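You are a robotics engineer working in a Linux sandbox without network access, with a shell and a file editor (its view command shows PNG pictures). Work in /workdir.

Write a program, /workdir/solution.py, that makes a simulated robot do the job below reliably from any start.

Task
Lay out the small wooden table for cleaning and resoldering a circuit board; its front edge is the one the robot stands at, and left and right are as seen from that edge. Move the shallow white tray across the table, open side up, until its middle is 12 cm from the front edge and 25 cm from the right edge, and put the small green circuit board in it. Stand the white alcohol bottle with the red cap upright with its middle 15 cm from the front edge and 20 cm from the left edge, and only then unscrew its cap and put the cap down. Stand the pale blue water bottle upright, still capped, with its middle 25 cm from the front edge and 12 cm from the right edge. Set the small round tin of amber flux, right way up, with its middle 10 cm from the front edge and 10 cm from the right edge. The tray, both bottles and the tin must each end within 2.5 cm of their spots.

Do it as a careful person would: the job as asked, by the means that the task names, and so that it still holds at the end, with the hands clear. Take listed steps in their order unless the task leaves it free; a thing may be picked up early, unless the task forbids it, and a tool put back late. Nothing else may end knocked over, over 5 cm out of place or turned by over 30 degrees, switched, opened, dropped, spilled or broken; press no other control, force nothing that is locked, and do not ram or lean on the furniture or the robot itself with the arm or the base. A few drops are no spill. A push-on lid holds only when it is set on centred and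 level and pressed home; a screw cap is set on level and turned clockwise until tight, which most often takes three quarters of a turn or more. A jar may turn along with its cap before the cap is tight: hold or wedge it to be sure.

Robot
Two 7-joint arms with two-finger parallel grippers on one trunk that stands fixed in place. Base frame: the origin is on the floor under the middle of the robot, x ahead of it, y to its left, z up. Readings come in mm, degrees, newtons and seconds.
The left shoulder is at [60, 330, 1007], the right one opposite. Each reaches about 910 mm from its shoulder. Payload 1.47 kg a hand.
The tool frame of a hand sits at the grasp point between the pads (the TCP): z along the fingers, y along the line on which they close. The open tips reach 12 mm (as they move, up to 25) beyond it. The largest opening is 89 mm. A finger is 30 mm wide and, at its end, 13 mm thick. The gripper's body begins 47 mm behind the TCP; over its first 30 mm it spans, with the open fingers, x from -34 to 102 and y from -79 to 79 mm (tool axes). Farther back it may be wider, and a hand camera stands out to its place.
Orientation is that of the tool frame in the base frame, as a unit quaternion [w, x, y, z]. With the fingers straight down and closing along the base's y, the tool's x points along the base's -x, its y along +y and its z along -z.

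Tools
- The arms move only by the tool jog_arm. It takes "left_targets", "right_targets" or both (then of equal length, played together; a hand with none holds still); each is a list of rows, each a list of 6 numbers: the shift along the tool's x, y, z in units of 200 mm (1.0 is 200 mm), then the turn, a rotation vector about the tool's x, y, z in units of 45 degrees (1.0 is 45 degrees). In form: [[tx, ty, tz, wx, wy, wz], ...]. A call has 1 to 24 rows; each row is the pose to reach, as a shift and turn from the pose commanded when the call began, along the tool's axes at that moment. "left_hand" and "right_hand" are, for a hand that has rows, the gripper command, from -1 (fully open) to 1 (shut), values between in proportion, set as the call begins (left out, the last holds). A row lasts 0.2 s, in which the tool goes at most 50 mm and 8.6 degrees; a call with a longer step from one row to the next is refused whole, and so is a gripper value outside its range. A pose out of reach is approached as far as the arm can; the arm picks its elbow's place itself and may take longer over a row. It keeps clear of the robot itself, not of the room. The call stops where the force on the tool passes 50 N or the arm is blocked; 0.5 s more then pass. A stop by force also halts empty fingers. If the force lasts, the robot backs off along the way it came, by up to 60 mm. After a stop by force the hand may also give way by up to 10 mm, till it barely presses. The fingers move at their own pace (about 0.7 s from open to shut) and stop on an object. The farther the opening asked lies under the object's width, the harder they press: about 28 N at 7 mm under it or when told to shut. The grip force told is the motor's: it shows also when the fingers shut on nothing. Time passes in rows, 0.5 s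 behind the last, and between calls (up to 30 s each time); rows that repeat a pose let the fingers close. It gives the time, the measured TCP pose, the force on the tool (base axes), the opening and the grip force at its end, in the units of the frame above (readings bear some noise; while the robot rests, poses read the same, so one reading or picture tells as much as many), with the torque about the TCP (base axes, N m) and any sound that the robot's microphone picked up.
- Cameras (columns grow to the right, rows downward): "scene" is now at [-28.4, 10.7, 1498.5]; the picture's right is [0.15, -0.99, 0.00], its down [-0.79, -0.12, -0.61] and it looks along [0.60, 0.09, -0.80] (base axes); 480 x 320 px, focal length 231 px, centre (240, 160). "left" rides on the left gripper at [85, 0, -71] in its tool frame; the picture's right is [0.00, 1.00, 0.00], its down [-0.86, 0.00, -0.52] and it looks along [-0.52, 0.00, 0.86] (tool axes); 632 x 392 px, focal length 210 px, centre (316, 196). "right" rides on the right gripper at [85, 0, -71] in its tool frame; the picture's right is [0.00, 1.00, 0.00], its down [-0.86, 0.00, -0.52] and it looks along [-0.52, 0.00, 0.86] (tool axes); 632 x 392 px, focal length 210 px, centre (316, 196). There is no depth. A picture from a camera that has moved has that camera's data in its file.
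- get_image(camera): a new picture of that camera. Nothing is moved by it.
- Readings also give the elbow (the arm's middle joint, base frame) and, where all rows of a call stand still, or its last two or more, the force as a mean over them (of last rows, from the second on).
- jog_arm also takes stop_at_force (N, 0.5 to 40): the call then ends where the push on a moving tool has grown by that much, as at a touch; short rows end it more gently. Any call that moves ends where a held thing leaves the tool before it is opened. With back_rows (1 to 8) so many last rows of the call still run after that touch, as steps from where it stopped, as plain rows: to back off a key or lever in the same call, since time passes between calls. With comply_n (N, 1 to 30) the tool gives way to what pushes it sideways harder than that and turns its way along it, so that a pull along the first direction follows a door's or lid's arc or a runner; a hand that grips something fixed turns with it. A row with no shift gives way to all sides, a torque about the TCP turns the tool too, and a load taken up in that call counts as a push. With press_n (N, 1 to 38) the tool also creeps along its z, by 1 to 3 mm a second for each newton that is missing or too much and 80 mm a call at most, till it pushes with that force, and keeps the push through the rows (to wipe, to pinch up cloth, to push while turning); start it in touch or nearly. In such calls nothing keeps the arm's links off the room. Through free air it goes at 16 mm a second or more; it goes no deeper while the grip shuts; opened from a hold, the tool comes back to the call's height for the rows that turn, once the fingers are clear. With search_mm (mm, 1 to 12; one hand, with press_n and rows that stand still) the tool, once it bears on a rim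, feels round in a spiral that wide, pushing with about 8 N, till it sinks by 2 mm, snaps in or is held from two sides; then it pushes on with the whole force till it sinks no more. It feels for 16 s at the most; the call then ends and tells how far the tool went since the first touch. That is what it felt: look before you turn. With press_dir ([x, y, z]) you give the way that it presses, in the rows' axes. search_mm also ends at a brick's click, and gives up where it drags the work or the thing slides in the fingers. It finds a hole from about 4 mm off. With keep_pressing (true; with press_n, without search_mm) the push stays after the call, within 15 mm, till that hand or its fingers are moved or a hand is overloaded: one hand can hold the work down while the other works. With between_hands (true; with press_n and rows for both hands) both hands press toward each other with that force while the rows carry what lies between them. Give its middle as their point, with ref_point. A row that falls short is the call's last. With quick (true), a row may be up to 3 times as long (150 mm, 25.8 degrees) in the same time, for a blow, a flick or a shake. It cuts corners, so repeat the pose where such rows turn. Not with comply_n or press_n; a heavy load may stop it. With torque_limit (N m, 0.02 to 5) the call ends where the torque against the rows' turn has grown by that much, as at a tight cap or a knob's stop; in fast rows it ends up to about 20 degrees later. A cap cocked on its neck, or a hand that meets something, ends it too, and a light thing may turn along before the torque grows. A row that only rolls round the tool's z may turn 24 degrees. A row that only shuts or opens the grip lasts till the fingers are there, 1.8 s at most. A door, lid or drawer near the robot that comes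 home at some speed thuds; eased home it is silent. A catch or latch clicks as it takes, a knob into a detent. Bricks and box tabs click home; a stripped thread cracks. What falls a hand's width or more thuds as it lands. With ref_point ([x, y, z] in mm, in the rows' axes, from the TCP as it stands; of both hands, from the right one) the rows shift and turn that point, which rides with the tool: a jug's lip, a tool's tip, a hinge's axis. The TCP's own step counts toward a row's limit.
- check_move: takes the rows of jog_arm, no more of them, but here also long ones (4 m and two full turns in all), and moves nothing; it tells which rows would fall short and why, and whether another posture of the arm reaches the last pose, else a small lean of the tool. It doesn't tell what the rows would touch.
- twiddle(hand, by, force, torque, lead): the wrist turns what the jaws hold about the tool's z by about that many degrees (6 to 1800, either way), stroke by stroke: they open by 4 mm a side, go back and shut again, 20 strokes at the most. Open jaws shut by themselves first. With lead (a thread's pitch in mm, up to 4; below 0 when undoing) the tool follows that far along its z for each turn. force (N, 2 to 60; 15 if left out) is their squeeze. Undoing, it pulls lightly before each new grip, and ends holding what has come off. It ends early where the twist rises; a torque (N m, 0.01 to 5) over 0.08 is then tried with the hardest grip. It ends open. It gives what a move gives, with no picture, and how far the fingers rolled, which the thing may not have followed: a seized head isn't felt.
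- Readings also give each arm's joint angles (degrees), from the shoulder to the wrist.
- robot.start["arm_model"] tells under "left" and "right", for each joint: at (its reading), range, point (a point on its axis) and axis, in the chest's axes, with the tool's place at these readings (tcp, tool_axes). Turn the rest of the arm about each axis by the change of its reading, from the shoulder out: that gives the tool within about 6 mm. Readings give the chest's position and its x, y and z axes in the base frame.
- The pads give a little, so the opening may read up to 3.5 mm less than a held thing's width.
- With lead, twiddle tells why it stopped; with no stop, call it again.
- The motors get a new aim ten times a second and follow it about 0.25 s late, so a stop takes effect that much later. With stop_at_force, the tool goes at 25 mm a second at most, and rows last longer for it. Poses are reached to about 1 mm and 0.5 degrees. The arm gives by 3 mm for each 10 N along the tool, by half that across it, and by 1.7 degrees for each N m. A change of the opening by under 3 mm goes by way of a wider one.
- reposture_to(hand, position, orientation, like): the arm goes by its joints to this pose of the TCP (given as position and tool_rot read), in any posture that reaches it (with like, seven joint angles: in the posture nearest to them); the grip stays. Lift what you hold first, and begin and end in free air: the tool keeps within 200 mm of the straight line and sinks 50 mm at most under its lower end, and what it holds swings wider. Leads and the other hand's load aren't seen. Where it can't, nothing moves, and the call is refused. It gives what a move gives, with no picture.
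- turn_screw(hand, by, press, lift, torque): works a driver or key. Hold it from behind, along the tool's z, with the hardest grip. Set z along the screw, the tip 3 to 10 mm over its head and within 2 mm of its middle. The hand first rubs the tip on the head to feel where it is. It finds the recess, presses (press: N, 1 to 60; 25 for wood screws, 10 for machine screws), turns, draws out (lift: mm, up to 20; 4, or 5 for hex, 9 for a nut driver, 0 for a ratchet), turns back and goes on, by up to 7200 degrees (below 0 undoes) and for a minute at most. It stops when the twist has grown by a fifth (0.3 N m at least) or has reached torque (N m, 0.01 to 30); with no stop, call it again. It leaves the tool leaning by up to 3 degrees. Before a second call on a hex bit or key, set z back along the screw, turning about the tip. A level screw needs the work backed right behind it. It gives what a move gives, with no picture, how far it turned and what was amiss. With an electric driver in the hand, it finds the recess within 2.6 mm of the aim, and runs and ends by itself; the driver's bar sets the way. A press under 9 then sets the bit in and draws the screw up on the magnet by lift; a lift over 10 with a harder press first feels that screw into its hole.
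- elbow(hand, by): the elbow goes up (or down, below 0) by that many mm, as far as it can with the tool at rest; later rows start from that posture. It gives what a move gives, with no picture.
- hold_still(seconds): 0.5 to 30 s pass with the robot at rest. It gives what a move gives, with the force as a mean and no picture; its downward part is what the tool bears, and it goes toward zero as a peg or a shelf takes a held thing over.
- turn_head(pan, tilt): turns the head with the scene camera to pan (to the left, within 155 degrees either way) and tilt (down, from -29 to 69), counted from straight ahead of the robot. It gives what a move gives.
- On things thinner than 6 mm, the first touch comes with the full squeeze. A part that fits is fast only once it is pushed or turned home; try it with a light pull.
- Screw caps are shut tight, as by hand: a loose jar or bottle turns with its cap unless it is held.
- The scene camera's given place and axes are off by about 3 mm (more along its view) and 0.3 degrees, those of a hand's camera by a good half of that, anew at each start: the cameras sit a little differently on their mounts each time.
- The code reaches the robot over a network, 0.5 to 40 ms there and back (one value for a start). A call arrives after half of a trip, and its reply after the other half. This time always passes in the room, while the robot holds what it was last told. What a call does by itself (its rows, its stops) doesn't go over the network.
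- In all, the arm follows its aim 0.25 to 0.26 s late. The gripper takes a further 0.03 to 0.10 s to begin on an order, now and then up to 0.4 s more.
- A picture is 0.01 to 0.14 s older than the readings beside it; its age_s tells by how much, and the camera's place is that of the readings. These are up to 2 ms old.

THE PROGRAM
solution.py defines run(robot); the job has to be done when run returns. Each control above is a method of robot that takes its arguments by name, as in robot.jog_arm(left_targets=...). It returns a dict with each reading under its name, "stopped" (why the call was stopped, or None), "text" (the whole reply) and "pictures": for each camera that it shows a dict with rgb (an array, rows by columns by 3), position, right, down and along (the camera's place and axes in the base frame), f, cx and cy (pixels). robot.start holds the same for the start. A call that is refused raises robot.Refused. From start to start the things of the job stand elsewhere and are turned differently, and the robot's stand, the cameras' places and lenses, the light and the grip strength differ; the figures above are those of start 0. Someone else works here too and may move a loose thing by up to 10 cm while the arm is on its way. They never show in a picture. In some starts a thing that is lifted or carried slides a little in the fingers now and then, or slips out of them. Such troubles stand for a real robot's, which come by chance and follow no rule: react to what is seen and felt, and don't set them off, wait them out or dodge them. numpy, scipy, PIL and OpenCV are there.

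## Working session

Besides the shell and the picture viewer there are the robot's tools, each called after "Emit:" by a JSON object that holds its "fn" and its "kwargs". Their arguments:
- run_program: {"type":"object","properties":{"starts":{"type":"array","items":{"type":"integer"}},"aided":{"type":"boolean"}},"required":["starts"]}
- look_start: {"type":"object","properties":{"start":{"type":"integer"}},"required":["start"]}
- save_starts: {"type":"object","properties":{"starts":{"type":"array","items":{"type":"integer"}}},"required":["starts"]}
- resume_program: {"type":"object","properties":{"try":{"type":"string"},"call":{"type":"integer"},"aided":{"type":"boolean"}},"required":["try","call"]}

Start 0 reads:
t: 0.0
left_position: [430.3, 170.2, 1063.6]
left_tool_rot: [0.0, 0.0, 1.0, 0.0]
left_force: [0.0, 0.0, -0.7]
left_moment: [0.09, 0.0, 0.01]
left_gripper_width: 88.9
left_grasp_force: 0.0
left_joint angles: [92.2, -29.6, -54.1, 115.2, -23.7, 83.8, -135.3]
left_elbow: [108.2, 443.8, 1276.9]
right_position: [376.2, -109.1, 1073.7]
right_tool_rot: [0.001, 0.0, 1.0, 0.0]
right_force: [0.3, -0.4, 0.7]
right_moment: [0.03, 0.0, 0.0]
right_gripper_width: 88.6
right_grasp_force: 0.1
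right_joint angles: [53.6, -18.9, -15.5, 117.8, -5.1, 80.5, -140.3]
right_elbow: [42.9, -378.7, 1301.8]
chest position: [-0.0, -0.1, 1007.2]
chest axes: [[1.0, 0.0004, 0.0], [-0.0004, 1.0, 0.0], [0.0, 0.0, 1.0]]
head pan, tilt: [8.3, 52.7]
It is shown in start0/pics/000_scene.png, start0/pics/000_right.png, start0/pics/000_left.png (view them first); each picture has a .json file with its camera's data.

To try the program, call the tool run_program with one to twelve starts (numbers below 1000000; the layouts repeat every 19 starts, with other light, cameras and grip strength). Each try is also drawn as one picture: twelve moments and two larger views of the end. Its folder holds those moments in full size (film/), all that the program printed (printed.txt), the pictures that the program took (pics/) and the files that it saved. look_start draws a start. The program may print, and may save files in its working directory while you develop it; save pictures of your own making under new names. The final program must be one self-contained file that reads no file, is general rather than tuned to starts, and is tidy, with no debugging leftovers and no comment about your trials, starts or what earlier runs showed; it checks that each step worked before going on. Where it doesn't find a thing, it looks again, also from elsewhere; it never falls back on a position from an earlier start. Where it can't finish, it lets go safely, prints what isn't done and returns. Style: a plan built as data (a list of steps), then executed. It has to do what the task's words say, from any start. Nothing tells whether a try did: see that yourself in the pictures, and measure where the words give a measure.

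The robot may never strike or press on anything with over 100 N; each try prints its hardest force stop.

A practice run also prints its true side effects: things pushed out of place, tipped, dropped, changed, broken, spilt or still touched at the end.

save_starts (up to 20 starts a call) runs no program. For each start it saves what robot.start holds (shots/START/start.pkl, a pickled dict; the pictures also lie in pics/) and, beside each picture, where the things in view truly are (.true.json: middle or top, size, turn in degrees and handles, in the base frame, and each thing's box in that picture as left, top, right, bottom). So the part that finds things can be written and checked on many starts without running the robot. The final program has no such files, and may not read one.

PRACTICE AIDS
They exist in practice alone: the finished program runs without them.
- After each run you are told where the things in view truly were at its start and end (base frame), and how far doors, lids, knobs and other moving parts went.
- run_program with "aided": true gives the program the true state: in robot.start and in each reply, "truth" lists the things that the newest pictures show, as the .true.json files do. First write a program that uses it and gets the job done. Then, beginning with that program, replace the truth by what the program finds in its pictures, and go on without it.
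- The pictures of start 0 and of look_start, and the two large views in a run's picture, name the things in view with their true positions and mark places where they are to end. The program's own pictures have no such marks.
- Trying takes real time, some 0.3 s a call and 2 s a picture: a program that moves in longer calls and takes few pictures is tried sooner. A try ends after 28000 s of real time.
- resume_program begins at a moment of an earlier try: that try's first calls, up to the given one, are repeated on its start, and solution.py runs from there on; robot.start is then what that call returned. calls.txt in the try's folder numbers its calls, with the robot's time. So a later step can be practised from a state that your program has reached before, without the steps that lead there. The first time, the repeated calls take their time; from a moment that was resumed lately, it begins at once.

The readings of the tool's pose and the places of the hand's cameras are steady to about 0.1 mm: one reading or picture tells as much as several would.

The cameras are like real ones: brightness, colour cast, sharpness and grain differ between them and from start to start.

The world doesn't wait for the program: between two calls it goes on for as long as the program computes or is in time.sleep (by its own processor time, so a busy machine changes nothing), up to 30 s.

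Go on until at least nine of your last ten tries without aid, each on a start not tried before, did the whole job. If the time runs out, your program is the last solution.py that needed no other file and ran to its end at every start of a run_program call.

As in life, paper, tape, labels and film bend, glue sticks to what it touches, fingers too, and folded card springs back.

```bash
cd /workdir; ls -laR . | head -50; cat start0/pics/*.json; nproc; free -g; python3 -c "import cv2, scipy, numpy; print(cv2.__version__, scipy.__version__, numpy.__version__)"; python3 --version; pip list 2>/dev/null
```

```text
.:
total 16
drwxr-xr-x  4 agent agent 4096 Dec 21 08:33 .
drwxr-xr-x 22 root  root  4096 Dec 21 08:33 ..
drwxr-xr-x  2 agent agent 4096 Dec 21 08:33 pics
drwxr-xr-x  3 agent agent 4096 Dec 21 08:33 start0

./pics:
total 8
drwxr-xr-x 2 agent agent 4096 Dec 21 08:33 .
drwxr-xr-x 4 agent agent 4096 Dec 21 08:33 ..

./start0:
total 12
drwxr-xr-x 3 agent agent 4096 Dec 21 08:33 .
drwxr-xr-x 4 agent agent 4096 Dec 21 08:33 ..
drwxr-xr-x 2 agent agent 4096 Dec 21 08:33 pics

./start0/pics:
total 848
drwxr-xr-x 2 agent agent   4096 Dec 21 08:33 .
drwxr-xr-x 3 agent agent   4096 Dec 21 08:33 ..
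-rw-r--r-- 1 agent agent    193 Jan  1  1970 000_left.json
-rw-r--r-- 1 agent agent 314425 Jan  1  1970 000_left.png
-rw-r--r-- 1 agent agent    195 Jan  1  1970 000_right.json
-rw-r--r-- 1 agent agent 320764 Jan  1  1970 000_right.png
-rw-r--r-- 1 agent agent    194 Jan  1  1970 000_scene.json
-rw-r--r-- 1 agent agent 204904 Jan  1  1970 000_scene.png
{"position": [345.5, 169.4, 1133.3], "right": [-0.0005, 1.0, 0.0005], "down": [0.8564, 0.0002, 0.5163], "along": [0.5163, 0.0006, -0.8564], "f": 209.9, "cx": 316.0, "cy": 196.0, "age_s": 0.044}{"position": [291.4, -108.8, 1144.0], "right": [0.0001, 1.0, -0.0002], "down": [0.8557, 0.0001, 0.5175], "along": [0.5175, -0.0002, -0.8557], "f": 209.9, "cx": 316.0, "cy": 196.0, "age_s": 0.022}{"position": [-28.4, 10.7, 1498.5], "right": [0.1452, -0.9894, 0.0], "down": [-0.7875, -0.1155, -0.6054], "along": [0.599, 0.0879, -0.7959], "f": 231.0, "cx": 240.0, "cy": 160.0, "age_s": 0.025}2
               total        used        free      shared  buff/cache   available
Mem:               3           0           3           0           0           3
Swap:              0           0           0
4.12.0 1.16.1 2.3.5
Python 3.13.15
```

View /workdir/start0/pics/000_scene.png

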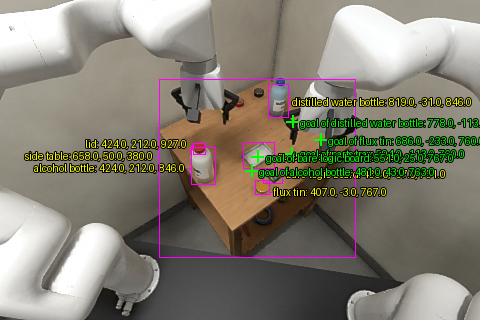

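View /workdir/start0/pics/000_right.png

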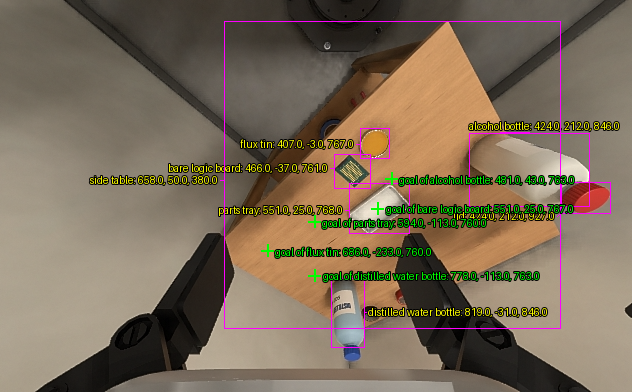

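View /workdir/start0/pics/000_left.png

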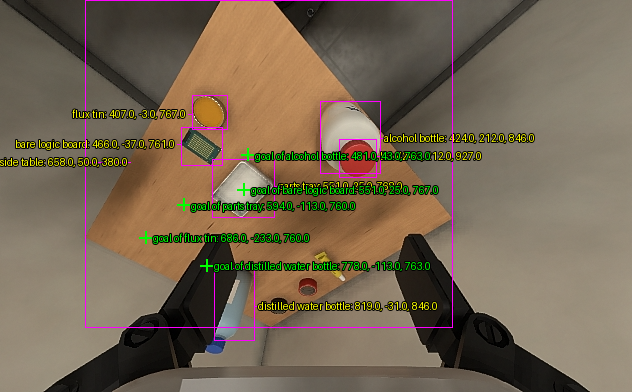

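Emit:
{"fn": "save_starts", "kwargs": {"starts": [0,1,2,3,4,5,6,7,8,9,10,11,12,13,14,15,16,17,18,19]}}

```text
shots/0: start.pkl, pics/000_scene.true.json, pics/000_right.true.json, pics/000_left.true.json
shots/1: start.pkl, pics/000_scene.true.json, pics/000_right.true.json, pics/000_left.true.json
shots/2: start.pkl, pics/000_scene.true.json, pics/000_right.true.json, pics/000_left.true.json
shots/3: start.pkl, pics/000_scene.true.json, pics/000_right.true.json, pics/000_left.true.json
shots/4: start.pkl, pics/000_scene.true.json, pics/000_right.true.json, pics/000_left.true.json
shots/5: start.pkl, pics/000_scene.true.json, pics/000_right.true.json, pics/000_left.true.json
shots/6: start.pkl, pics/000_scene.true.json, pics/000_right.true.json, pics/000_left.true.json
shots/7: start.pkl, pics/000_scene.true.json, pics/000_right.true.json, pics/000_left.true.json
shots/8: start.pkl, pics/000_scene.true.json, pics/000_right.true.json, pics/000_left.true.json
shots/9: start.pkl, pics/000_scene.true.json, pics/000_right.true.json, pics/000_left.true.json
shots/10: start.pkl, pics/000_scene.true.json, pics/000_right.true.json, pics/000_left.true.json
shots/11: start.pkl, pics/000_scene.true.json, pics/000_right.true.json, pics/000_left.true.json
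shots/12: start.pkl, pics/000_scene.true.json, pics/000_right.true.json, pics/000_left.true.json
shots/13: start.pkl, pics/000_scene.true.json, pics/000_right.true.json, pics/000_left.true.json
shots/14: start.pkl, pics/000_scene.true.json, pics/000_right.true.json, pics/000_left.true.json
shots/15: start.pkl, pics/000_scene.true.json, pics/000_right.true.json, pics/000_left.true.json
shots/16: start.pkl, pics/000_scene.true.json, pics/000_right.true.json, pics/000_left.true.json
shots/17: start.pkl, pics/000_scene.true.json, pics/000_right.true.json, pics/000_left.true.json
shots/18: start.pkl, pics/000_scene.true.json, pics/000_right.true.json, pics/000_left.true.json
shots/19: start.pkl, pics/000_scene.true.json, pics/000_right.true.json, pics/000_left.true.json
```

```bash
cd /workdir; cat shots/0/pics/000_scene.true.json; echo; cat shots/0/pics/000_left.true.json; echo; python3 -c "
import pickle
d=pickle.load(open('shots/0/start.pkl','rb'))
for k,v in d.items():
    if k=='pictures':
        for c,p in v.items(): print(c,{a:(b if a!='rgb' else b.shape) for a,b in p.items()})
    else: print(k,':',v)
"
```

```text
{"time_s": 0.0, "things": [{"name": "parts tray", "centre": [551.0, 25.0, 768.0], "size": [110.0, 75.0, 16.0], "yaw": -45.0, "tilt": 0, "foot_top_z": [760.0, 776.0], "box": [243, 142, 274, 168]}, {"name": "side table", "top": [629.0, -177.0, 760.0], "size": [320.0, 180.0], "yaw": -45.0}, {"name": "bare logic board", "centre": [466.0, -37.0, 761.0], "size": [60.0, 42.0, 3.0], "yaw": -132.0, "tilt": 0, "foot_top_z": [760.0, 763.0], "box": [263, 168, 282, 183]}, {"name": "alcohol bottle", "centre": [424.0, 212.0, 846.0], "size": [70.0, 68.0, 172.0], "yaw": -45.0, "tilt": 0, "foot_top_z": [760.0, 932.0], "box": [191, 147, 215, 184]}, {"name": "side table", "centre":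 [658.0, 50.0, 380.0], "size": [640.0, 560.0, 760.0], "yaw": -45.0, "tilt": 0, "foot_top_z": [0.0, 760.0], "box": [159, 79, 355, 257]}, {"name": "distilled water bottle", "centre": [819.0, -31.0, 846.0], "size": [70.0, 68.0, 172.0], "yaw": 63.0, "tilt": 0, "foot_top_z": [760.0, 932.0], "box": [268, 84, 288, 117]}, {"name": "flux tin", "centre": [407.0, -3.0, 767.0], "size": [50.0, 50.0, 14.0], "yaw": 176.0, "tilt": 0, "foot_top_z": [760.0, 774.0], "box": [255, 180, 269, 194]}, {"name": "lid", "centre": [424.0, 212.0, 927.0], "size": [35.0, 35.0, 16.0], "yaw": -45.0, "tilt": 0, "foot_top_z": [919.0, 935.0], "box": [193, 143, 205, 154]}]}
{"time_s": 0.0, "things": [{"name": "parts tray", "centre": [551.0, 25.0, 768.0], "size": [110.0, 75.0, 16.0], "yaw": -45.0, "tilt": 0, "foot_top_z": [760.0, 776.0], "box": [212, 159, 274, 217]}, {"name": "side table", "top": [629.0, -177.0, 760.0], "size": [320.0, 180.0], "yaw": -45.0}, {"name": "bare logic board", "centre": [466.0, -37.0, 761.0], "size": [60.0, 42.0, 3.0], "yaw": -132.0, "tilt": 0, "foot_top_z": [760.0, 763.0], "box": [181, 127, 222, 165]}, {"name": "alcohol bottle", "centre": [424.0, 212.0, 846.0], "size": [70.0, 68.0, 172.0], "yaw": -45.0, "tilt": 0, "foot_top_z": [760.0, 932.0], "box": [320, 101, 380, 173]}, {"name": "side table", "centre": [658.0, 50.0, 380.0], "size": [640.0, 560.0, 760.0], "yaw": -45.0, "tilt": 0, "foot_top_z": [0.0, 760.0], "box": [85, 0, 452, 327]}, {"name": "distilled water bottle", "centre": [819.0, -31.0, 846.0], "size": [70.0, 68.0, 172.0], "yaw": 63.0, "tilt": 0, "foot_top_z": [760.0, 932.0], "box": [214, 268, 254, 340]}, {"name": "flux tin", "centre": [407.0, -3.0, 767.0], "size": [50.0, 50.0, 14.0], "yaw": 176.0, "tilt": 0, "foot_top_z": [760.0, 774.0], "box": [192, 95, 227, 129]}, {"name":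 "lid", "centre": [424.0, 212.0, 927.0], "size": [35.0, 35.0, 16.0], "yaw": -45.0, "tilt": 0, "foot_top_z": [919.0, 935.0], "box": [339, 139, 376, 177]}]}
stopped : None
text : t: 0.0
left_position: [430.3, 170.2, 1063.6]
left_tool_rot: [0.0, 0.0, 1.0, 0.0]
left_force: [0.0, 0.0, -0.7]
left_moment: [0.09, 0.0, 0.01]
left_gripper_width: 88.9
left_grasp_force: 0.0
left_joint angles: [92.2, -29.6, -54.1, 115.2, -23.7, 83.8, -135.3]
left_elbow: [108.2, 443.8, 1276.9]
right_position: [376.2, -109.1, 1073.7]
right_tool_rot: [0.001, 0.0, 1.0, 0.0]
right_force: [0.3, -0.4, 0.7]
right_moment: [0.03, 0.0, 0.0]
right_gripper_width: 88.6
right_grasp_force: 0.1
right_joint angles: [53.6, -18.9, -15.5, 117.8, -5.1, 80.5, -140.3]
right_elbow: [42.9, -378.7, 1301.8]
chest position: [-0.0, -0.1, 1007.2]
chest axes: [[1.0, 0.0004, 0.0], [-0.0004, 1.0, 0.0], [0.0, 0.0, 1.0]]
head pan, tilt: [8.3, 52.7]
t : 0.0
left_position : [430.3, 170.2, 1063.6]
left_tool_rot : [0.0, 0.0, 1.0, 0.0]
left_force : [0.0, 0.0, -0.7]
left_moment : [0.09, 0.0, 0.01]
left_gripper_width : 88.9
left_grasp_force : 0.0
left_joint angles : [92.2, -29.6, -54.1, 115.2, -23.7, 83.8, -135.3]
left_elbow : [108.2, 443.8, 1276.9]
right_position : [376.2, -109.1, 1073.7]
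right_tool_rot : [0.001, 0.0, 1.0, 0.0]
right_force : [0.3, -0.4, 0.7]
right_moment : [0.03, 0.0, 0.0]
right_gripper_width : 88.6
right_grasp_force : 0.1
right_joint angles : [53.6, -18.9, -15.5, 117.8, -5.1, 80.5, -140.3]
right_elbow : [42.9, -378.7, 1301.8]
chest position : [-0.0, -0.1, 1007.2]
chest axes : [[1.0, 0.0004, 0.0], [-0.0004, 1.0, 0.0], [0.0, 0.0, 1.0]]
head pan, tilt : [8.3, 52.7]
scene {'position': array([ -28.4,   10.7, 1498.5]), 'right': array([ 0.1452, -0.9894,  0.    ]), 'down': array([-0.7875, -0.1155, -0.6054]), 'along': array([ 0.599 ,  0.0879, -0.7959]), 'f': 231.0, 'cx': 240.0, 'cy': 160.0, 'age_s': 0.025, 'rgb': (320, 480, 3)}
right {'position': array([ 291.4, -108.8, 1144. ]), 'right': array([ 1.e-04,  1.e+00, -2.e-04]), 'down': array([8.557e-01, 1.000e-04, 5.175e-01]), 'along': array([ 5.175e-01, -2.000e-04, -8.557e-01]), 'f': 209.9, 'cx': 316.0, 'cy': 196.0, 'age_s': 0.022, 'rgb': (392, 632, 3)}
left {'position': array([ 345.5,  169.4, 1133.3]), 'right': array([-5.e-04,  1.e+00,  5.e-04]), 'down': array([8.564e-01, 2.000e-04, 5.163e-01]), 'along': array([ 5.163e-01,  6.000e-04, -8.564e-01]), 'f': 209.9, 'cx': 316.0, 'cy': 196.0, 'age_s': 0.044, 'rgb': (392, 632, 3)}
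arm_model : {'left': {'at': [92.2, -29.62, -54.09, 115.22, -23.75, 83.79, -135.26], 'range': [[-175.0, 175.0], [-116.0, 118.0], [-175.0, 175.0], [-3.0, 181.0], [-175.0, 175.0], [-95.0, 178.0], [-175.0, 175.0]], 'point': [[60.0, 330.0, 0.0], [60.0, 330.0, 0.0], [65.6, 474.7, 254.7], [107.0, 446.3, 269.9], [376.4, 223.5, 303.4], [376.4, 223.5, 303.4], [430.4, 170.0, 206.4]], 'axis': [[0.0, 0.0, -1.0], [0.9993, -0.0384, 0.0], [-0.019, -0.4939, -0.8693], [0.6131, 0.6811, -0.4003], [-0.7064, 0.6995, 0.1082], [0.7036, 0.7106, 0.0], [0.0, 0.0, 1.0]], 'slides': [False, False, False, False, False, False, False], 'tcp': [430.4, 170.0, 56.6], 'tool_axes': [[-1.0, -0.0004, 0.0], [-0.0004, 1.0, 0.0], [0.0, 0.0, -1.0]]}, 'right': {'at': [53.63, -18.95, -15.54, 117.79, -5.15, 80.52, -140.25], 'range': [[-175.0, 175.0], [-116.0, 118.0], [-175.0, 175.0], [-3.0, 181.0], [-175.0, 175.0], [-95.0, 178.0], [-175.0, 175.0]], 'point': [[60.0, -330.0, 0.0], [60.0, -330.0, 0.0], [3.6, -406.6, 277.1], [43.3, -376.4, 293.5], [317.2, -157.7, 313.5], [317.2, -157.7, 313.5], [375.8, -109.1, 216.5]], 'axis': [[0.0, 0.0, 1.0], [-0.8052, 0.593, 0.0], [-0.1926, -0.2615, 0.9458], [-0.6255, 0.7753, 0.087], [0.7586, 0.6305, -0.1642], [-0.6393, 0.7689, -0.0015], [0.0014, -0.0008, -1.0]], 'slides': [False, False, False, False, False, False, False], 'tcp': [376.0, -109.3, 66.7], 'tool_axes': [[-1.0, 0.0001, -0.0014], [0.0001, 1.0, -0.0008], [0.0014, -0.0008, -1.0]]}}
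```

```bash
cd /workdir; mkdir -p dev view; cat > dev/sheet.py <<'E'
import pickle,sys,numpy as np,cv2
def load(s): return pickle.load(open(f'/workdir/shots/{s}/start.pkl','rb'))
if __name__=='__main__':
    ims=[]
    for s in range(20):
        im=load(s)['pictures']['scene']['rgb'].copy()
        cv2.putText(im,str(s),(5,20),0,0.7,(255,0,0),2); ims.append(im)
    g=np.vstack([np.hstack(ims[i*4:i*4+4]) for i in range(5)])
    cv2.imwrite('view/scenes.png',g[...,::-1])
E
python3 dev/sheet.py
```

```text
(no output)
```

View /workdir/view/scenes.png

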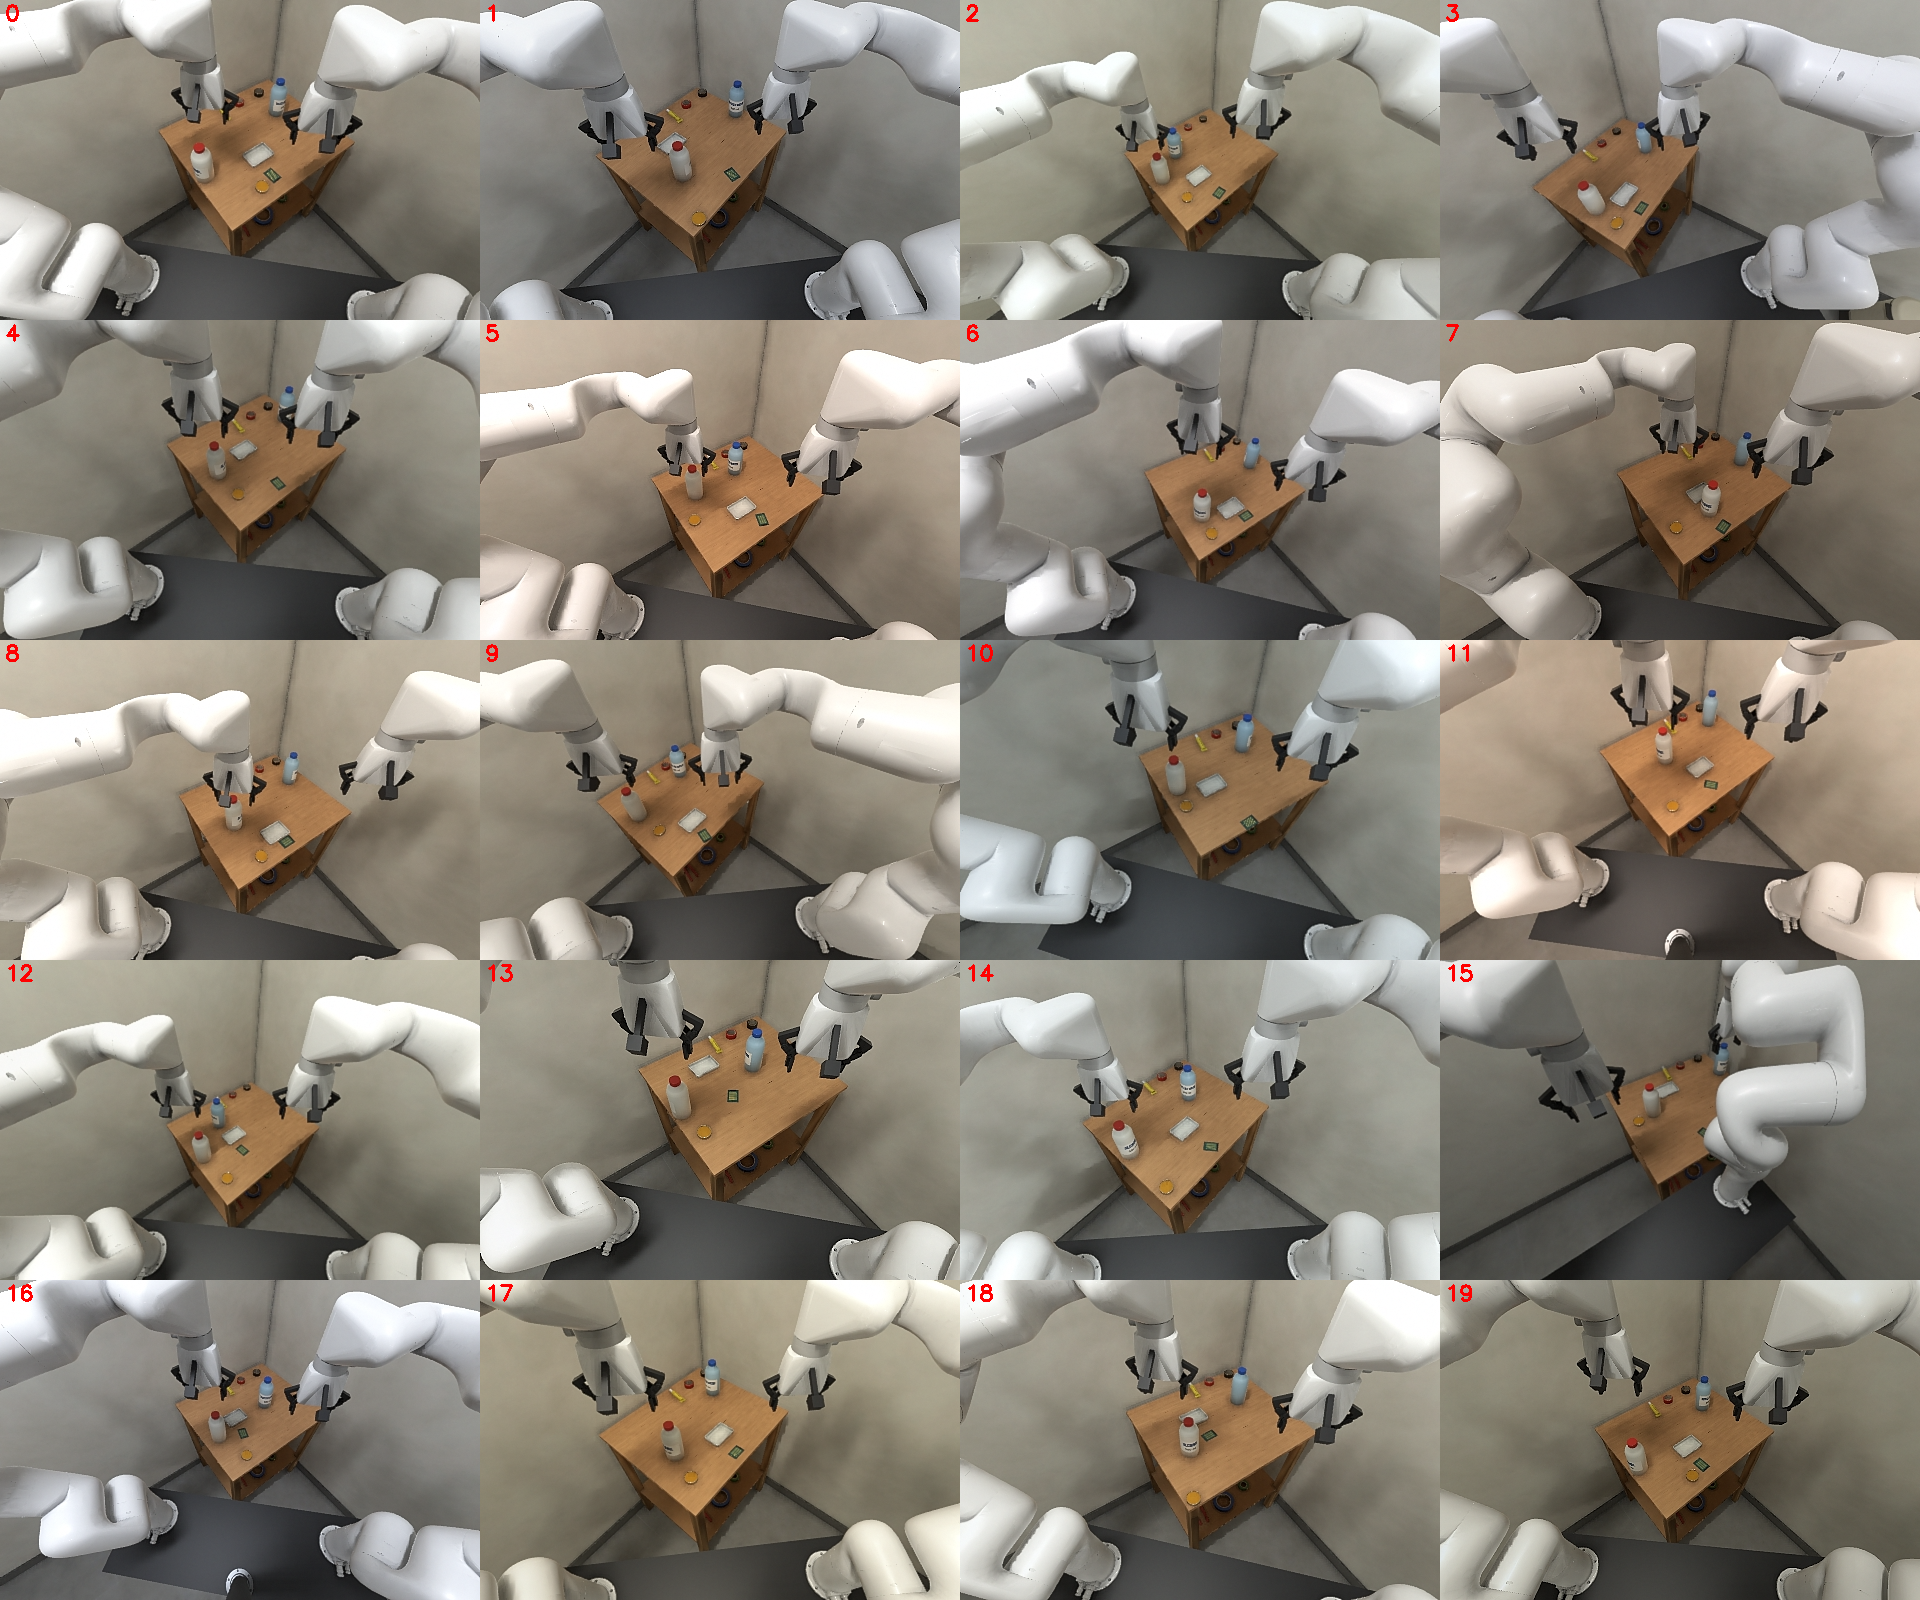

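```bash
cd /workdir; cat > dev/tab.py <<'E'
import json,pickle,numpy as np,sys,glob
from sheet import load
def truth(s):
    T={}
    for c in ['scene','left','right']:
        for t in json.load(open(f'/workdir/shots/{s}/pics/000_{c}.true.json'))['things']:
            if 'centre' in t: T[t['name']]=t
            else: T[t['name']+'_top']=t
    return T
if __name__=='__main__':
  for s in map(int,sys.argv[1:]):
    T=truth(s); d=load(s)
    tb=T['side table']; c=np.array(tb['centre'][:2]); a=np.radians(tb['yaw'])
    ex=np.array([np.cos(a),np.sin(a)]); ey=np.array([-ex[1],ex[0]])
    print(s,'table',tb['centre'],tb['size'],tb['yaw'],'L',d['left_position'],d['left_tool_rot'],'R',d['right_position'],d['right_tool_rot'],d['head pan, tilt'],d['chest position'])
    print('     J',d['left_joint angles'],d['right_joint angles'])
    for n,t in T.items():
        if n.startswith('side table'): continue
        p=np.array(t['centre'][:2])-c
        print('    %-24s'%n,t['centre'],'tab(%.0f,%.0f)'%(p@ex+tb['size'][0]/2,p@ey+tb['size'][1]/2),t['size'],'yaw',(t['yaw']-tb['yaw']+180)%360-180,t['tilt'])
E
cd dev; python3 tab.py $(seq 0 19)
```

```text
0 table [658.0, 50.0, 380.0] [640.0, 560.0, 760.0] -45.0 L [430.3, 170.2, 1063.6] [0.0, 0.0, 1.0, 0.0] R [376.2, -109.1, 1073.7] [0.001, 0.0, 1.0, 0.0] [8.3, 52.7] [-0.0, -0.1, 1007.2]
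     J [92.2, -29.6, -54.1, 115.2, -23.7, 83.8, -135.3] [53.6, -18.9, -15.5, 117.8, -5.1, 80.5, -140.3]
    parts tray               [551.0, 25.0, 768.0] tab(262,187) [110.0, 75.0, 16.0] yaw 0.0 0
    bare logic board         [466.0, -37.0, 761.0] tab(246,83) [60.0, 42.0, 3.0] yaw -87.0 0
    alcohol bottle           [424.0, 212.0, 846.0] tab(40,229) [70.0, 68.0, 172.0] yaw 0.0 0
    distilled water bottle   [819.0, -31.0, 846.0] tab(491,337) [70.0, 68.0, 172.0] yaw 108.0 0
    flux tin                 [407.0, -3.0, 767.0] tab(180,65) [50.0, 50.0, 14.0] yaw -139.0 0
    lid                      [424.0, 212.0, 927.0] tab(40,229) [35.0, 35.0, 16.0] yaw 0.0 0
1 table [693.0, 14.0, 380.0] [640.0, 560.0, 760.0] -45.0 L [360.9, 152.3, 1110.8] [0.0, -0.001, 1.0, 0.0] R [412.0, -210.4, 1087.1] [0.0, 0.0, 1.0, 0.0] [-6.4, 50.7] [-0.1, -0.0, 1007.0]
     J [54.0, -25.7, -17.5, 116.7, -7.5, 88.0, -141.6] [87.6, -37.5, -48.6, 116.1, -27.2, 90.7, -134.8]
    parts tray               [689.0, 116.0, 768.0] tab(245,349) [110.0, 75.0, 16.0] yaw 0.0 0
    bare logic board         [503.0, -119.0, 761.0] tab(280,52) [60.0, 42.0, 3.0] yaw 73.0 0
    alcohol bottle           [521.0, 72.0, 846.0] tab(157,199) [70.0, 68.0, 172.0] yaw 158.0 0
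    distilled water bottle   [865.0, -190.0, 846.0] tab(586,257) [70.0, 68.0, 172.0] yaw 24.0 0
    flux tin                 [326.0, 21.0, 767.0] tab(56,25) [50.0, 50.0, 14.0] yaw -38.0 0
    lid                      [521.0, 72.0, 927.0] tab(157,199) [35.0, 35.0, 16.0] yaw 158.0 0
2 table [658.0, 49.0, 380.0] [640.0, 560.0, 760.0] -45.0 L [408.4, 217.8, 1063.5] [0.0, 0.0, 1.0, 0.0] R [376.4, -107.8, 1162.7] [0.0, 0.0, 1.0, 0.0] [4.3, 49.6] [-0.1, 0.1, 1007.0]
     J [30.8, -22.4, -10.5, 122.8, -4.1, 79.3, -158.2] [49.2, -15.2, -11.4, 100.0, -3.0, 94.9, -142.0]
    parts tray               [500.0, 52.0, 768.0] tab(206,170) [110.0, 75.0, 16.0] yaw 0.0 0
    bare logic board         [416.0, -50.0, 761.0] tab(219,39) [60.0, 42.0, 3.0] yaw 13.0 0
    alcohol bottle           [473.0, 224.0, 846.0] tab(65,273) [70.0, 68.0, 172.0] yaw -137.0 0
    distilled water bottle   [639.0, 185.0, 846.0] tab(210,363) [70.0, 68.0, 172.0] yaw 7.0 0
    flux tin                 [379.0, 93.0, 767.0] tab(92,114) [50.0, 50.0, 14.0] yaw 106.0 0
    lid                      [639.0, 185.0, 927.0] tab(210,363) [35.0, 35.0, 16.0] yaw 6.0 0
3 table [693.0, 85.0, 380.0] [640.0, 560.0, 760.0] -45.0 L [415.1, 205.1, 1156.9] [0.0, -0.001, 1.0, 0.0] R [371.4, -124.4, 1147.7] [0.0, 0.0, 1.0, 0.0] [-15.4, 47.3] [0.1, 0.1, 1007.0]
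     J [92.7, -33.3, -48.8, 101.6, -24.8, 100.7, -135.9] [58.2, -19.6, -19.1, 105.6, -6.3, 93.0, -140.3]
    parts tray               [506.0, 92.0, 768.0] tab(183,153) [110.0, 75.0, 16.0] yaw 0.0 0
    bare logic board         [421.0, 30.0, 761.0] tab(167,49) [60.0, 42.0, 3.0] yaw -178.0 0
    alcohol bottle           [469.0, 211.0, 846.0] tab(73,211) [70.0, 68.0, 172.0] yaw -88.0 0
    distilled water bottle   [776.0, -43.0, 846.0] tab(469,248) [70.0, 68.0, 172.0] yaw -85.0 0
    flux tin                 [375.0, 132.0, 767.0] tab(62,88) [50.0, 50.0, 14.0] yaw -25.0 0
    lid                      [469.0, 211.0, 927.0] tab(73,211) [35.0, 35.0, 16.0] yaw -88.0 0
4 table [693.0, 14.0, 380.0] [640.0, 560.0, 760.0] -45.0 L [365.8, 139.4, 1139.7] [0.0, 0.0, 1.0, 0.0] R [372.4, -120.6, 1129.2] [0.0, 0.0, 1.0, 0.0] [5.7, 54.4] [-0.1, 0.1, 1006.9]
     J [55.0, -22.3, -17.3, 109.2, -6.5, 92.1, -141.4] [56.8, -19.7, -18.1, 108.9, -6.0, 89.9, -140.3]
    parts tray               [656.0, 70.0, 768.0] tab(254,293) [110.0, 75.0, 16.0] yaw 0.0 0
    bare logic board         [490.0, -91.0, 761.0] tab(251,62) [60.0, 42.0, 3.0] yaw 84.0 0
    alcohol bottle           [515.0, 164.0, 846.0] tab(88,260) [70.0, 68.0, 172.0] yaw 132.0 0
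    distilled water bottle   [902.0, -118.0, 846.0] tab(561,334) [70.0, 68.0, 172.0] yaw 21.0 0
    flux tin                 [416.0, 66.0, 767.0] tab(87,121) [50.0, 50.0, 14.0] yaw 101.0 0
    lid                      [515.0, 164.0, 927.0] tab(88,260) [35.0, 35.0, 16.0] yaw 132.0 0
5 table [658.0, 50.0, 380.0] [640.0, 560.0, 760.0] -45.0 L [422.8, 188.1, 1063.1] [0.0, 0.0, 1.0, 0.0] R [361.8, -149.4, 1131.8] [0.0, 0.0, 1.0, 0.0] [10.1, 46.5] [0.1, -0.1, 1007.0]
     J [74.4, -25.4, -42.8, 118.3, -17.1, 81.4, -142.8] [63.0, -25.7, -23.5, 112.0, -10.0, 91.8, -138.7]
    parts tray               [520.0, 11.0, 768.0] tab(250,155) [110.0, 75.0, 16.0] yaw 0.0 0
    bare logic board         [482.0, -80.0, 761.0] tab(287,64) [60.0, 42.0, 3.0] yaw -113.0 0
    alcohol bottle           [562.0, 229.0, 846.0] tab(126,339) [70.0, 68.0, 172.0] yaw -116.0 0
    distilled water bottle   [749.0, 70.0, 846.0] tab(370,358) [70.0, 68.0, 172.0] yaw 1.0 0
    flux tin                 [425.0, 196.0, 767.0] tab(52,218) [50.0, 50.0, 14.0] yaw 94.0 0
    lid                      [749.0, 70.0, 927.0] tab(370,358) [35.0, 35.0, 16.0] yaw 1.0 0
6 table [658.0, 50.0, 380.0] [640.0, 560.0, 760.0] -45.0 L [377.2, 105.4, 1172.3] [0.0, -0.001, 1.0, 0.0] R [355.3, -164.8, 1109.7] [0.0, 0.0, 1.0, 0.0] [12.3, 47.7] [0.1, -0.1, 1006.9]
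     J [49.5, -14.2, -11.5, 97.4, -2.8, 96.5, -141.9] [61.2, -29.4, -23.0, 118.4, -11.1, 89.1, -138.9]
    parts tray               [490.0, -13.0, 768.0] tab(246,117) [110.0, 75.0, 16.0] yaw 0.0 0
    bare logic board         [468.0, -86.0, 761.0] tab(282,49) [60.0, 42.0, 3.0] yaw 0.0 0
    alcohol bottle           [424.0, 107.0, 846.0] tab(114,155) [70.0, 68.0, 172.0] yaw 35.0 0
    distilled water bottle   [805.0, -85.0, 846.0] tab(519,288) [70.0, 68.0, 172.0] yaw -102.0 0
    flux tin                 [347.0, 49.0, 767.0] tab(101,59) [50.0, 50.0, 14.0] yaw -86.0 0
    lid                      [424.0, 107.0, 927.0] tab(114,155) [35.0, 35.0, 16.0] yaw 35.0 0
7 table [693.0, 14.0, 380.0] [640.0, 560.0, 760.0] -45.0 L [487.1, 96.1, 1092.4] [0.0, 0.0, 1.0, 0.0] R [358.4, -157.8, 1161.4] [0.0, 0.0, 1.0, 0.0] [8.9, 46.9] [-0.0, -0.0, 1006.9]
     J [20.2, 1.9, 8.8, 94.1, -0.3, 84.0, -151.0] [62.9, -25.5, -23.1, 106.9, -9.8, 96.7, -139.4]
    parts tray               [599.0, 18.0, 768.0] tab(251,216) [110.0, 75.0, 16.0] yaw 0.0 0
    bare logic board         [446.0, -92.0, 761.0] tab(220,30) [60.0, 42.0, 3.0] yaw 16.0 0
    alcohol bottle           [510.0, -27.0, 846.0] tab(220,122) [70.0, 68.0, 172.0] yaw 8.0 0
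    distilled water bottle   [845.0, -167.0, 846.0] tab(555,259) [70.0, 68.0, 172.0] yaw -163.0 0
    flux tin                 [405.0, 93.0, 767.0] tab(60,132) [50.0, 50.0, 14.0] yaw 155.0 0
    lid                      [510.0, -27.0, 927.0] tab(220,122) [35.0, 35.0, 16.0] yaw 8.0 0
8 table [658.0, 50.0, 380.0] [640.0, 560.0, 760.0] -45.0 L [374.4, 114.4, 1078.7] [0.0, 0.0, 1.0, 0.0] R [436.7, -233.1, 1111.8] [0.0, 0.0, 1.0, 0.0] [11.5, 47.3] [-0.1, -0.0, 1007.2]
     J [51.6, -19.5, -14.2, 117.6, -4.7, 81.4, -141.0] [88.4, -34.8, -52.0, 108.7, -26.8, 93.9, -140.0]
    parts tray               [492.0, -27.0, 768.0] tab(257,108) [110.0, 75.0, 16.0] yaw 0.0 0
    bare logic board         [462.0, -80.0, 761.0] tab(273,49) [60.0, 42.0, 3.0] yaw 0.0 0
    alcohol bottle           [504.0, 155.0, 846.0] tab(137,245) [70.0, 68.0, 172.0] yaw 136.0 0
    distilled water bottle   [844.0, -69.0, 846.0] tab(536,327) [70.0, 68.0, 172.0] yaw 154.0 0
    flux tin                 [371.0, 15.0, 767.0] tab(142,52) [50.0, 50.0, 14.0] yaw 5.0 0
    lid                      [504.0, 155.0, 927.0] tab(137,245) [35.0, 35.0, 16.0] yaw 136.0 0
9 table [658.0, 120.0, 380.0] [640.0, 560.0, 760.0] -45.0 L [385.0, 256.3, 1112.2] [0.0, 0.0, 1.0, 0.0] R [389.2, -42.4, 1095.0] [0.0, 0.0, 1.0, 0.0] [-5.2, 50.5] [-0.1, 0.1, 1007.1]
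     J [50.5, -31.7, -26.5, 118.5, -13.6, 90.4, -152.6] [37.6, -7.9, 3.2, 104.5, 0.4, 83.4, -139.3]
    parts tray               [471.0, 75.0, 768.0] tab(220,116) [110.0, 75.0, 16.0] yaw 0.0 0
    bare logic board         [394.0, 25.0, 761.0] tab(200,26) [60.0, 42.0, 3.0] yaw -107.0 0
    alcohol bottle           [523.0, 319.0, 846.0] tab(84,325) [70.0, 68.0, 172.0] yaw -91.0 0
    distilled water bottle   [789.0, 144.0, 846.0] tab(396,390) [70.0, 68.0, 172.0] yaw 26.0 0
    flux tin                 [431.0, 218.0, 767.0] tab(90,189) [50.0, 50.0, 14.0] yaw -1.0 0
    lid                      [523.0, 319.0, 927.0] tab(84,325) [35.0, 35.0, 16.0] yaw -91.0 0
10 table [658.0, 50.0, 380.0] [640.0, 560.0, 760.0] -45.0 L [326.8, 215.7, 1159.5] [0.0, -0.001, 1.0, 0.0] R [370.0, -128.4, 1112.7] [0.0, 0.0, 1.0, 0.0] [14.0, 55.9] [-0.1, -0.0, 1007.0]
     J [71.2, -39.9, -27.4, 113.8, -17.6, 102.2, -134.3] [57.3, -21.7, -18.9, 113.2, -6.9, 87.5, -140.1]
    parts tray               [535.0, 107.0, 768.0] tab(193,233) [110.0, 75.0, 16.0] yaw 0.0 0
    bare logic board         [404.0, -67.0, 761.0] tab(223,18) [60.0, 42.0, 3.0] yaw 3.0 0
    alcohol bottle           [489.0, 240.0, 846.0] tab(66,295) [70.0, 68.0, 172.0] yaw -85.0 0
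    distilled water bottle   [791.0, 18.0, 846.0] tab(437,351) [70.0, 68.0, 172.0] yaw 173.0 0
    flux tin                 [410.0, 180.0, 767.0] tab(53,197) [50.0, 50.0, 14.0] yaw -24.0 0
    lid                      [489.0, 240.0, 927.0] tab(66,295) [35.0, 35.0, 16.0] yaw -85.0 0
11 table [658.0, 50.0, 380.0] [640.0, 560.0, 760.0] -45.0 L [374.1, 116.1, 1164.5] [0.0, 0.0, 1.0, 0.0] R [357.1, -160.8, 1168.2] [0.0, 0.0, 1.0, 0.0] [6.1, 59.6] [0.0, -0.1, 1007.1]
     J [50.1, -16.4, -12.5, 100.7, -3.5, 95.3, -142.2] [62.9, -25.6, -23.1, 105.8, -9.9, 97.9, -139.6]
    parts tray               [575.0, -19.0, 768.0] tab(310,173) [110.0, 75.0, 16.0] yaw 0.0 0
    bare logic board         [488.0, -73.0, 761.0] tab(287,73) [60.0, 42.0, 3.0] yaw 128.0 0
    alcohol bottle           [610.0, 147.0, 846.0] tab(217,315) [70.0, 68.0, 172.0] yaw 3.0 0
    distilled water bottle   [890.0, -45.0, 846.0] tab(551,377) [70.0, 68.0, 172.0] yaw -164.0 0
    flux tin                 [358.0, 79.0, 767.0] tab(87,88) [50.0, 50.0, 14.0] yaw -92.0 0
    lid                      [610.0, 147.0, 927.0] tab(217,315) [35.0, 35.0, 16.0] yaw 3.0 0
12 table [658.0, 50.0, 380.0] [640.0, 560.0, 760.0] -45.0 L [401.2, 230.8, 1094.0] [0.0, -0.001, 1.0, 0.0] R [368.7, -131.4, 1144.0] [0.0, 0.0, 1.0, 0.0] [5.0, 46.0] [0.1, -0.1, 1007.1]
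     J [41.4, -25.3, -19.3, 118.9, -8.1, 85.2, -155.5] [58.5, -21.1, -19.6, 107.3, -7.0, 92.6, -140.2]
    parts tray               [580.0, 91.0, 768.0] tab(236,254) [110.0, 75.0, 16.0] yaw 0.0 0
    bare logic board         [497.0, 39.0, 761.0] tab(214,158) [60.0, 42.0, 3.0] yaw 95.0 0
    alcohol bottle           [437.0, 215.0, 846.0] tab(47,240) [70.0, 68.0, 172.0] yaw -167.0 0
    distilled water bottle   [656.0, 180.0, 846.0] tab(227,371) [70.0, 68.0, 172.0] yaw -32.0 0
    flux tin                 [341.0, 92.0, 767.0] tab(66,86) [50.0, 50.0, 14.0] yaw 160.0 0
    lid                      [656.0, 180.0, 927.0] tab(227,371) [35.0, 35.0, 16.0] yaw -32.0 0
13 table [658.0, 50.0, 380.0] [640.0, 560.0, 760.0] -45.0 L [340.4, 193.8, 1154.6] [0.0, -0.001, 1.0, 0.0] R [373.5, -117.0, 1121.7] [0.0, 0.0, 1.0, 0.0] [10.1, 56.8] [-0.1, -0.2, 1007.1]
     J [39.2, -29.6, -8.8, 113.1, -4.3, 96.2, -148.9] [56.6, -19.4, -17.8, 110.0, -5.8, 88.5, -140.1]
    parts tray               [684.0, 207.0, 768.0] tab(227,409) [110.0, 75.0, 16.0] yaw 0.0 0
    bare logic board         [556.0, 66.0, 761.0] tab(237,219) [60.0, 42.0, 3.0] yaw 53.0 0
    alcohol bottle           [449.0, 238.0, 846.0] tab(39,265) [70.0, 68.0, 172.0] yaw -57.0 0
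    distilled water bottle   [722.0, 9.0, 846.0] tab(394,296) [70.0, 68.0, 172.0] yaw -60.0 0
    flux tin                 [375.0, 139.0, 767.0] tab(57,143) [50.0, 50.0, 14.0] yaw 27.0 0
    lid                      [722.0, 9.0, 927.0] tab(394,296) [35.0, 35.0, 16.0] yaw -60.0 0
14 table [658.0, 50.0, 380.0] [640.0, 560.0, 760.0] -45.0 L [416.5, 202.1, 1063.1] [0.0, -0.001, 1.0, 0.0] R [356.0, -162.8, 1156.7] [0.0, 0.0, 1.0, 0.0] [-3.4, 49.5] [-0.1, 0.1, 1006.9]
     J [93.5, -40.6, -52.7, 118.7, -31.2, 88.9, -130.8] [63.6, -27.0, -23.7, 108.5, -10.6, 96.4, -139.0]
    parts tray               [564.0, 25.0, 768.0] tab(271,196) [110.0, 75.0, 16.0] yaw 0.0 0
    bare logic board         [472.0, -79.0, 761.0] tab(280,57) [60.0, 42.0, 3.0] yaw -54.0 0
    alcohol bottle           [462.0, 239.0, 846.0] tab(48,275) [70.0, 68.0, 172.0] yaw 99.0 0
    distilled water bottle   [767.0, 2.0, 846.0] tab(431,323) [70.0, 68.0, 172.0] yaw 32.0 0
    flux tin                 [308.0, 91.0, 767.0] tab(44,62) [50.0, 50.0, 14.0] yaw 173.0 0
    lid                      [767.0, 2.0, 927.0] tab(431,323) [35.0, 35.0, 16.0] yaw 32.0 0
15 table [500.0, -430.0, 380.0] [640.0, 560.0, 760.0] -90.0 L [318.0, -40.1, 1150.5] [0.0, 0.0, 1.0, 0.0] R [391.7, -507.0, 1108.3] [0.0, 0.0, 1.0, 0.0] [-32.7, 53.1] [-0.3, 0.2, 1007.2]
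     J [44.6, -3.1, 10.0, 90.1, 0.5, 92.9, -125.3] [-69.7, -23.8, 32.2, 112.8, 12.4, 87.6, 139.8]
    parts tray               [623.0, -385.0, 768.0] tab(275,403) [110.0, 75.0, 16.0] yaw 0.0 0
    bare logic board         [306.0, -394.0, 761.0] tab(284,86) [60.0, 42.0, 3.0] yaw 102.0 0
    alcohol bottle           [529.0, -258.0, 846.0] tab(148,309) [70.0, 68.0, 172.0] yaw -77.0 0
    distilled water bottle   [593.0, -708.0, 846.0] tab(598,373) [70.0, 68.0, 172.0] yaw 112.0 0
    flux tin                 [517.0, -176.0, 767.0] tab(66,297) [50.0, 50.0, 14.0] yaw -10.0 0
    lid                      [593.0, -708.0, 927.0] tab(598,373) [35.0, 35.0, 16.0] yaw 112.0 0
16 table [658.0, 50.0, 380.0] [640.0, 560.0, 760.0] -45.0 L [356.2, 163.1, 1125.0] [0.0, 0.0, 1.0, 0.0] R [364.7, -141.7, 1086.4] [0.0, 0.0, 1.0, 0.0] [7.9, 56.6] [-0.2, -0.1, 1007.0]
     J [56.2, -27.5, -19.3, 115.2, -8.8, 90.9, -141.1] [57.2, -25.0, -19.9, 119.8, -8.4, 83.9, -140.0]
    parts tray               [574.0, 123.0, 768.0] tab(209,272) [110.0, 75.0, 16.0] yaw 0.0 0
    bare logic board         [486.0, 69.0, 761.0] tab(185,172) [60.0, 42.0, 3.0] yaw 70.0 0
    alcohol bottle           [442.0, 180.0, 846.0] tab(75,219) [70.0, 68.0, 172.0] yaw -160.0 0
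    distilled water bottle   [696.0, -20.0, 846.0] tab(396,257) [70.0, 68.0, 172.0] yaw 74.0 0
    flux tin                 [362.0, 35.0, 767.0] tab(121,60) [50.0, 50.0, 14.0] yaw -95.0 0
    lid                      [696.0, -20.0, 927.0] tab(396,257) [35.0, 35.0, 16.0] yaw 74.0 0
17 table [693.0, 14.0, 380.0] [640.0, 560.0, 760.0] -45.0 L [363.6, 145.5, 1169.8] [0.0, -0.001, 1.0, 0.0] R [397.2, -237.6, 1109.3] [0.0, 0.0, 1.0, 0.0] [-6.4, 50.5] [0.1, 0.0, 1006.9]
     J [63.0, -22.6, -23.0, 103.4, -8.7, 97.5, -139.5] [86.6, -43.0, -45.4, 115.0, -29.3, 97.1, -133.9]
    parts tray               [605.0, -72.0, 768.0] tab(319,157) [110.0, 75.0, 16.0] yaw 0.0 0
    bare logic board         [512.0, -130.0, 761.0] tab(294,50) [60.0, 42.0, 3.0] yaw 0.0 0
    alcohol bottle           [526.0, 111.0, 846.0] tab(133,231) [70.0, 68.0, 172.0] yaw 0.0 0
    distilled water bottle   [891.0, -70.0, 846.0] tab(519,361) [70.0, 68.0, 172.0] yaw -12.0 0
    flux tin                 [409.0, 52.0, 767.0] tab(92,106) [50.0, 50.0, 14.0] yaw -90.0 0
    lid                      [526.0, 111.0, 927.0] tab(133,231) [35.0, 35.0, 16.0] yaw 0.0 0
18 table [693.0, 85.0, 380.0] [640.0, 560.0, 760.0] -45.0 L [417.3, 200.6, 1128.2] [0.0, -0.001, 1.0, 0.0] R [365.9, -139.0, 1117.0] [0.0, 0.0, 1.0, 0.0] [12.0, 50.1] [0.0, -0.2, 1007.1]
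     J [93.6, -35.5, -50.0, 106.9, -26.6, 96.9, -134.0] [58.1, -23.7, -19.9, 113.8, -7.9, 88.7, -140.1]
    parts tray               [684.0, 193.0, 768.0] tab(237,350) [110.0, 75.0, 16.0] yaw 0.0 0
    bare logic board         [605.0, 108.0, 761.0] tab(242,234) [60.0, 42.0, 3.0] yaw 2.0 0
    alcohol bottle           [507.0, 168.0, 846.0] tab(130,207) [70.0, 68.0, 172.0] yaw 67.0 0
    distilled water bottle   [846.0, 19.0, 846.0] tab(475,342) [70.0, 68.0, 172.0] yaw -135.0 0
    flux tin                 [312.0, 107.0, 767.0] tab(35,26) [50.0, 50.0, 14.0] yaw 137.0 0
    lid                      [507.0, 168.0, 927.0] tab(130,207) [35.0, 35.0, 16.0] yaw 67.0 0
19 table [658.0, 50.0, 380.0] [640.0, 560.0, 760.0] -45.0 L [416.3, 202.2, 1161.3] [0.0, -0.001, 1.0, 0.0] R [362.9, -147.2, 1146.2] [0.0, 0.0, 1.0, 0.0] [5.3, 50.1] [0.1, -0.2, 1006.9]
     J [93.1, -32.2, -49.2, 100.3, -24.2, 101.0, -136.2] [62.3, -24.4, -22.7, 108.8, -9.2, 93.8, -139.2]
    parts tray               [551.0, 25.0, 768.0] tab(262,187) [110.0, 75.0, 16.0] yaw 0.0 0
    bare logic board         [466.0, -37.0, 761.0] tab(246,83) [60.0, 42.0, 3.0] yaw -87.0 0
    alcohol bottle           [424.0, 212.0, 846.0] tab(40,229) [70.0, 68.0, 172.0] yaw 0.0 0
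    distilled water bottle   [819.0, -31.0, 846.0] tab(491,337) [70.0, 68.0, 172.0] yaw 108.0 0
    flux tin                 [407.0, -3.0, 767.0] tab(180,65) [50.0, 50.0, 14.0] yaw -139.0 0
    lid                      [424.0, 212.0, 927.0] tab(40,229) [35.0, 35.0, 16.0] yaw 0.0 0
```

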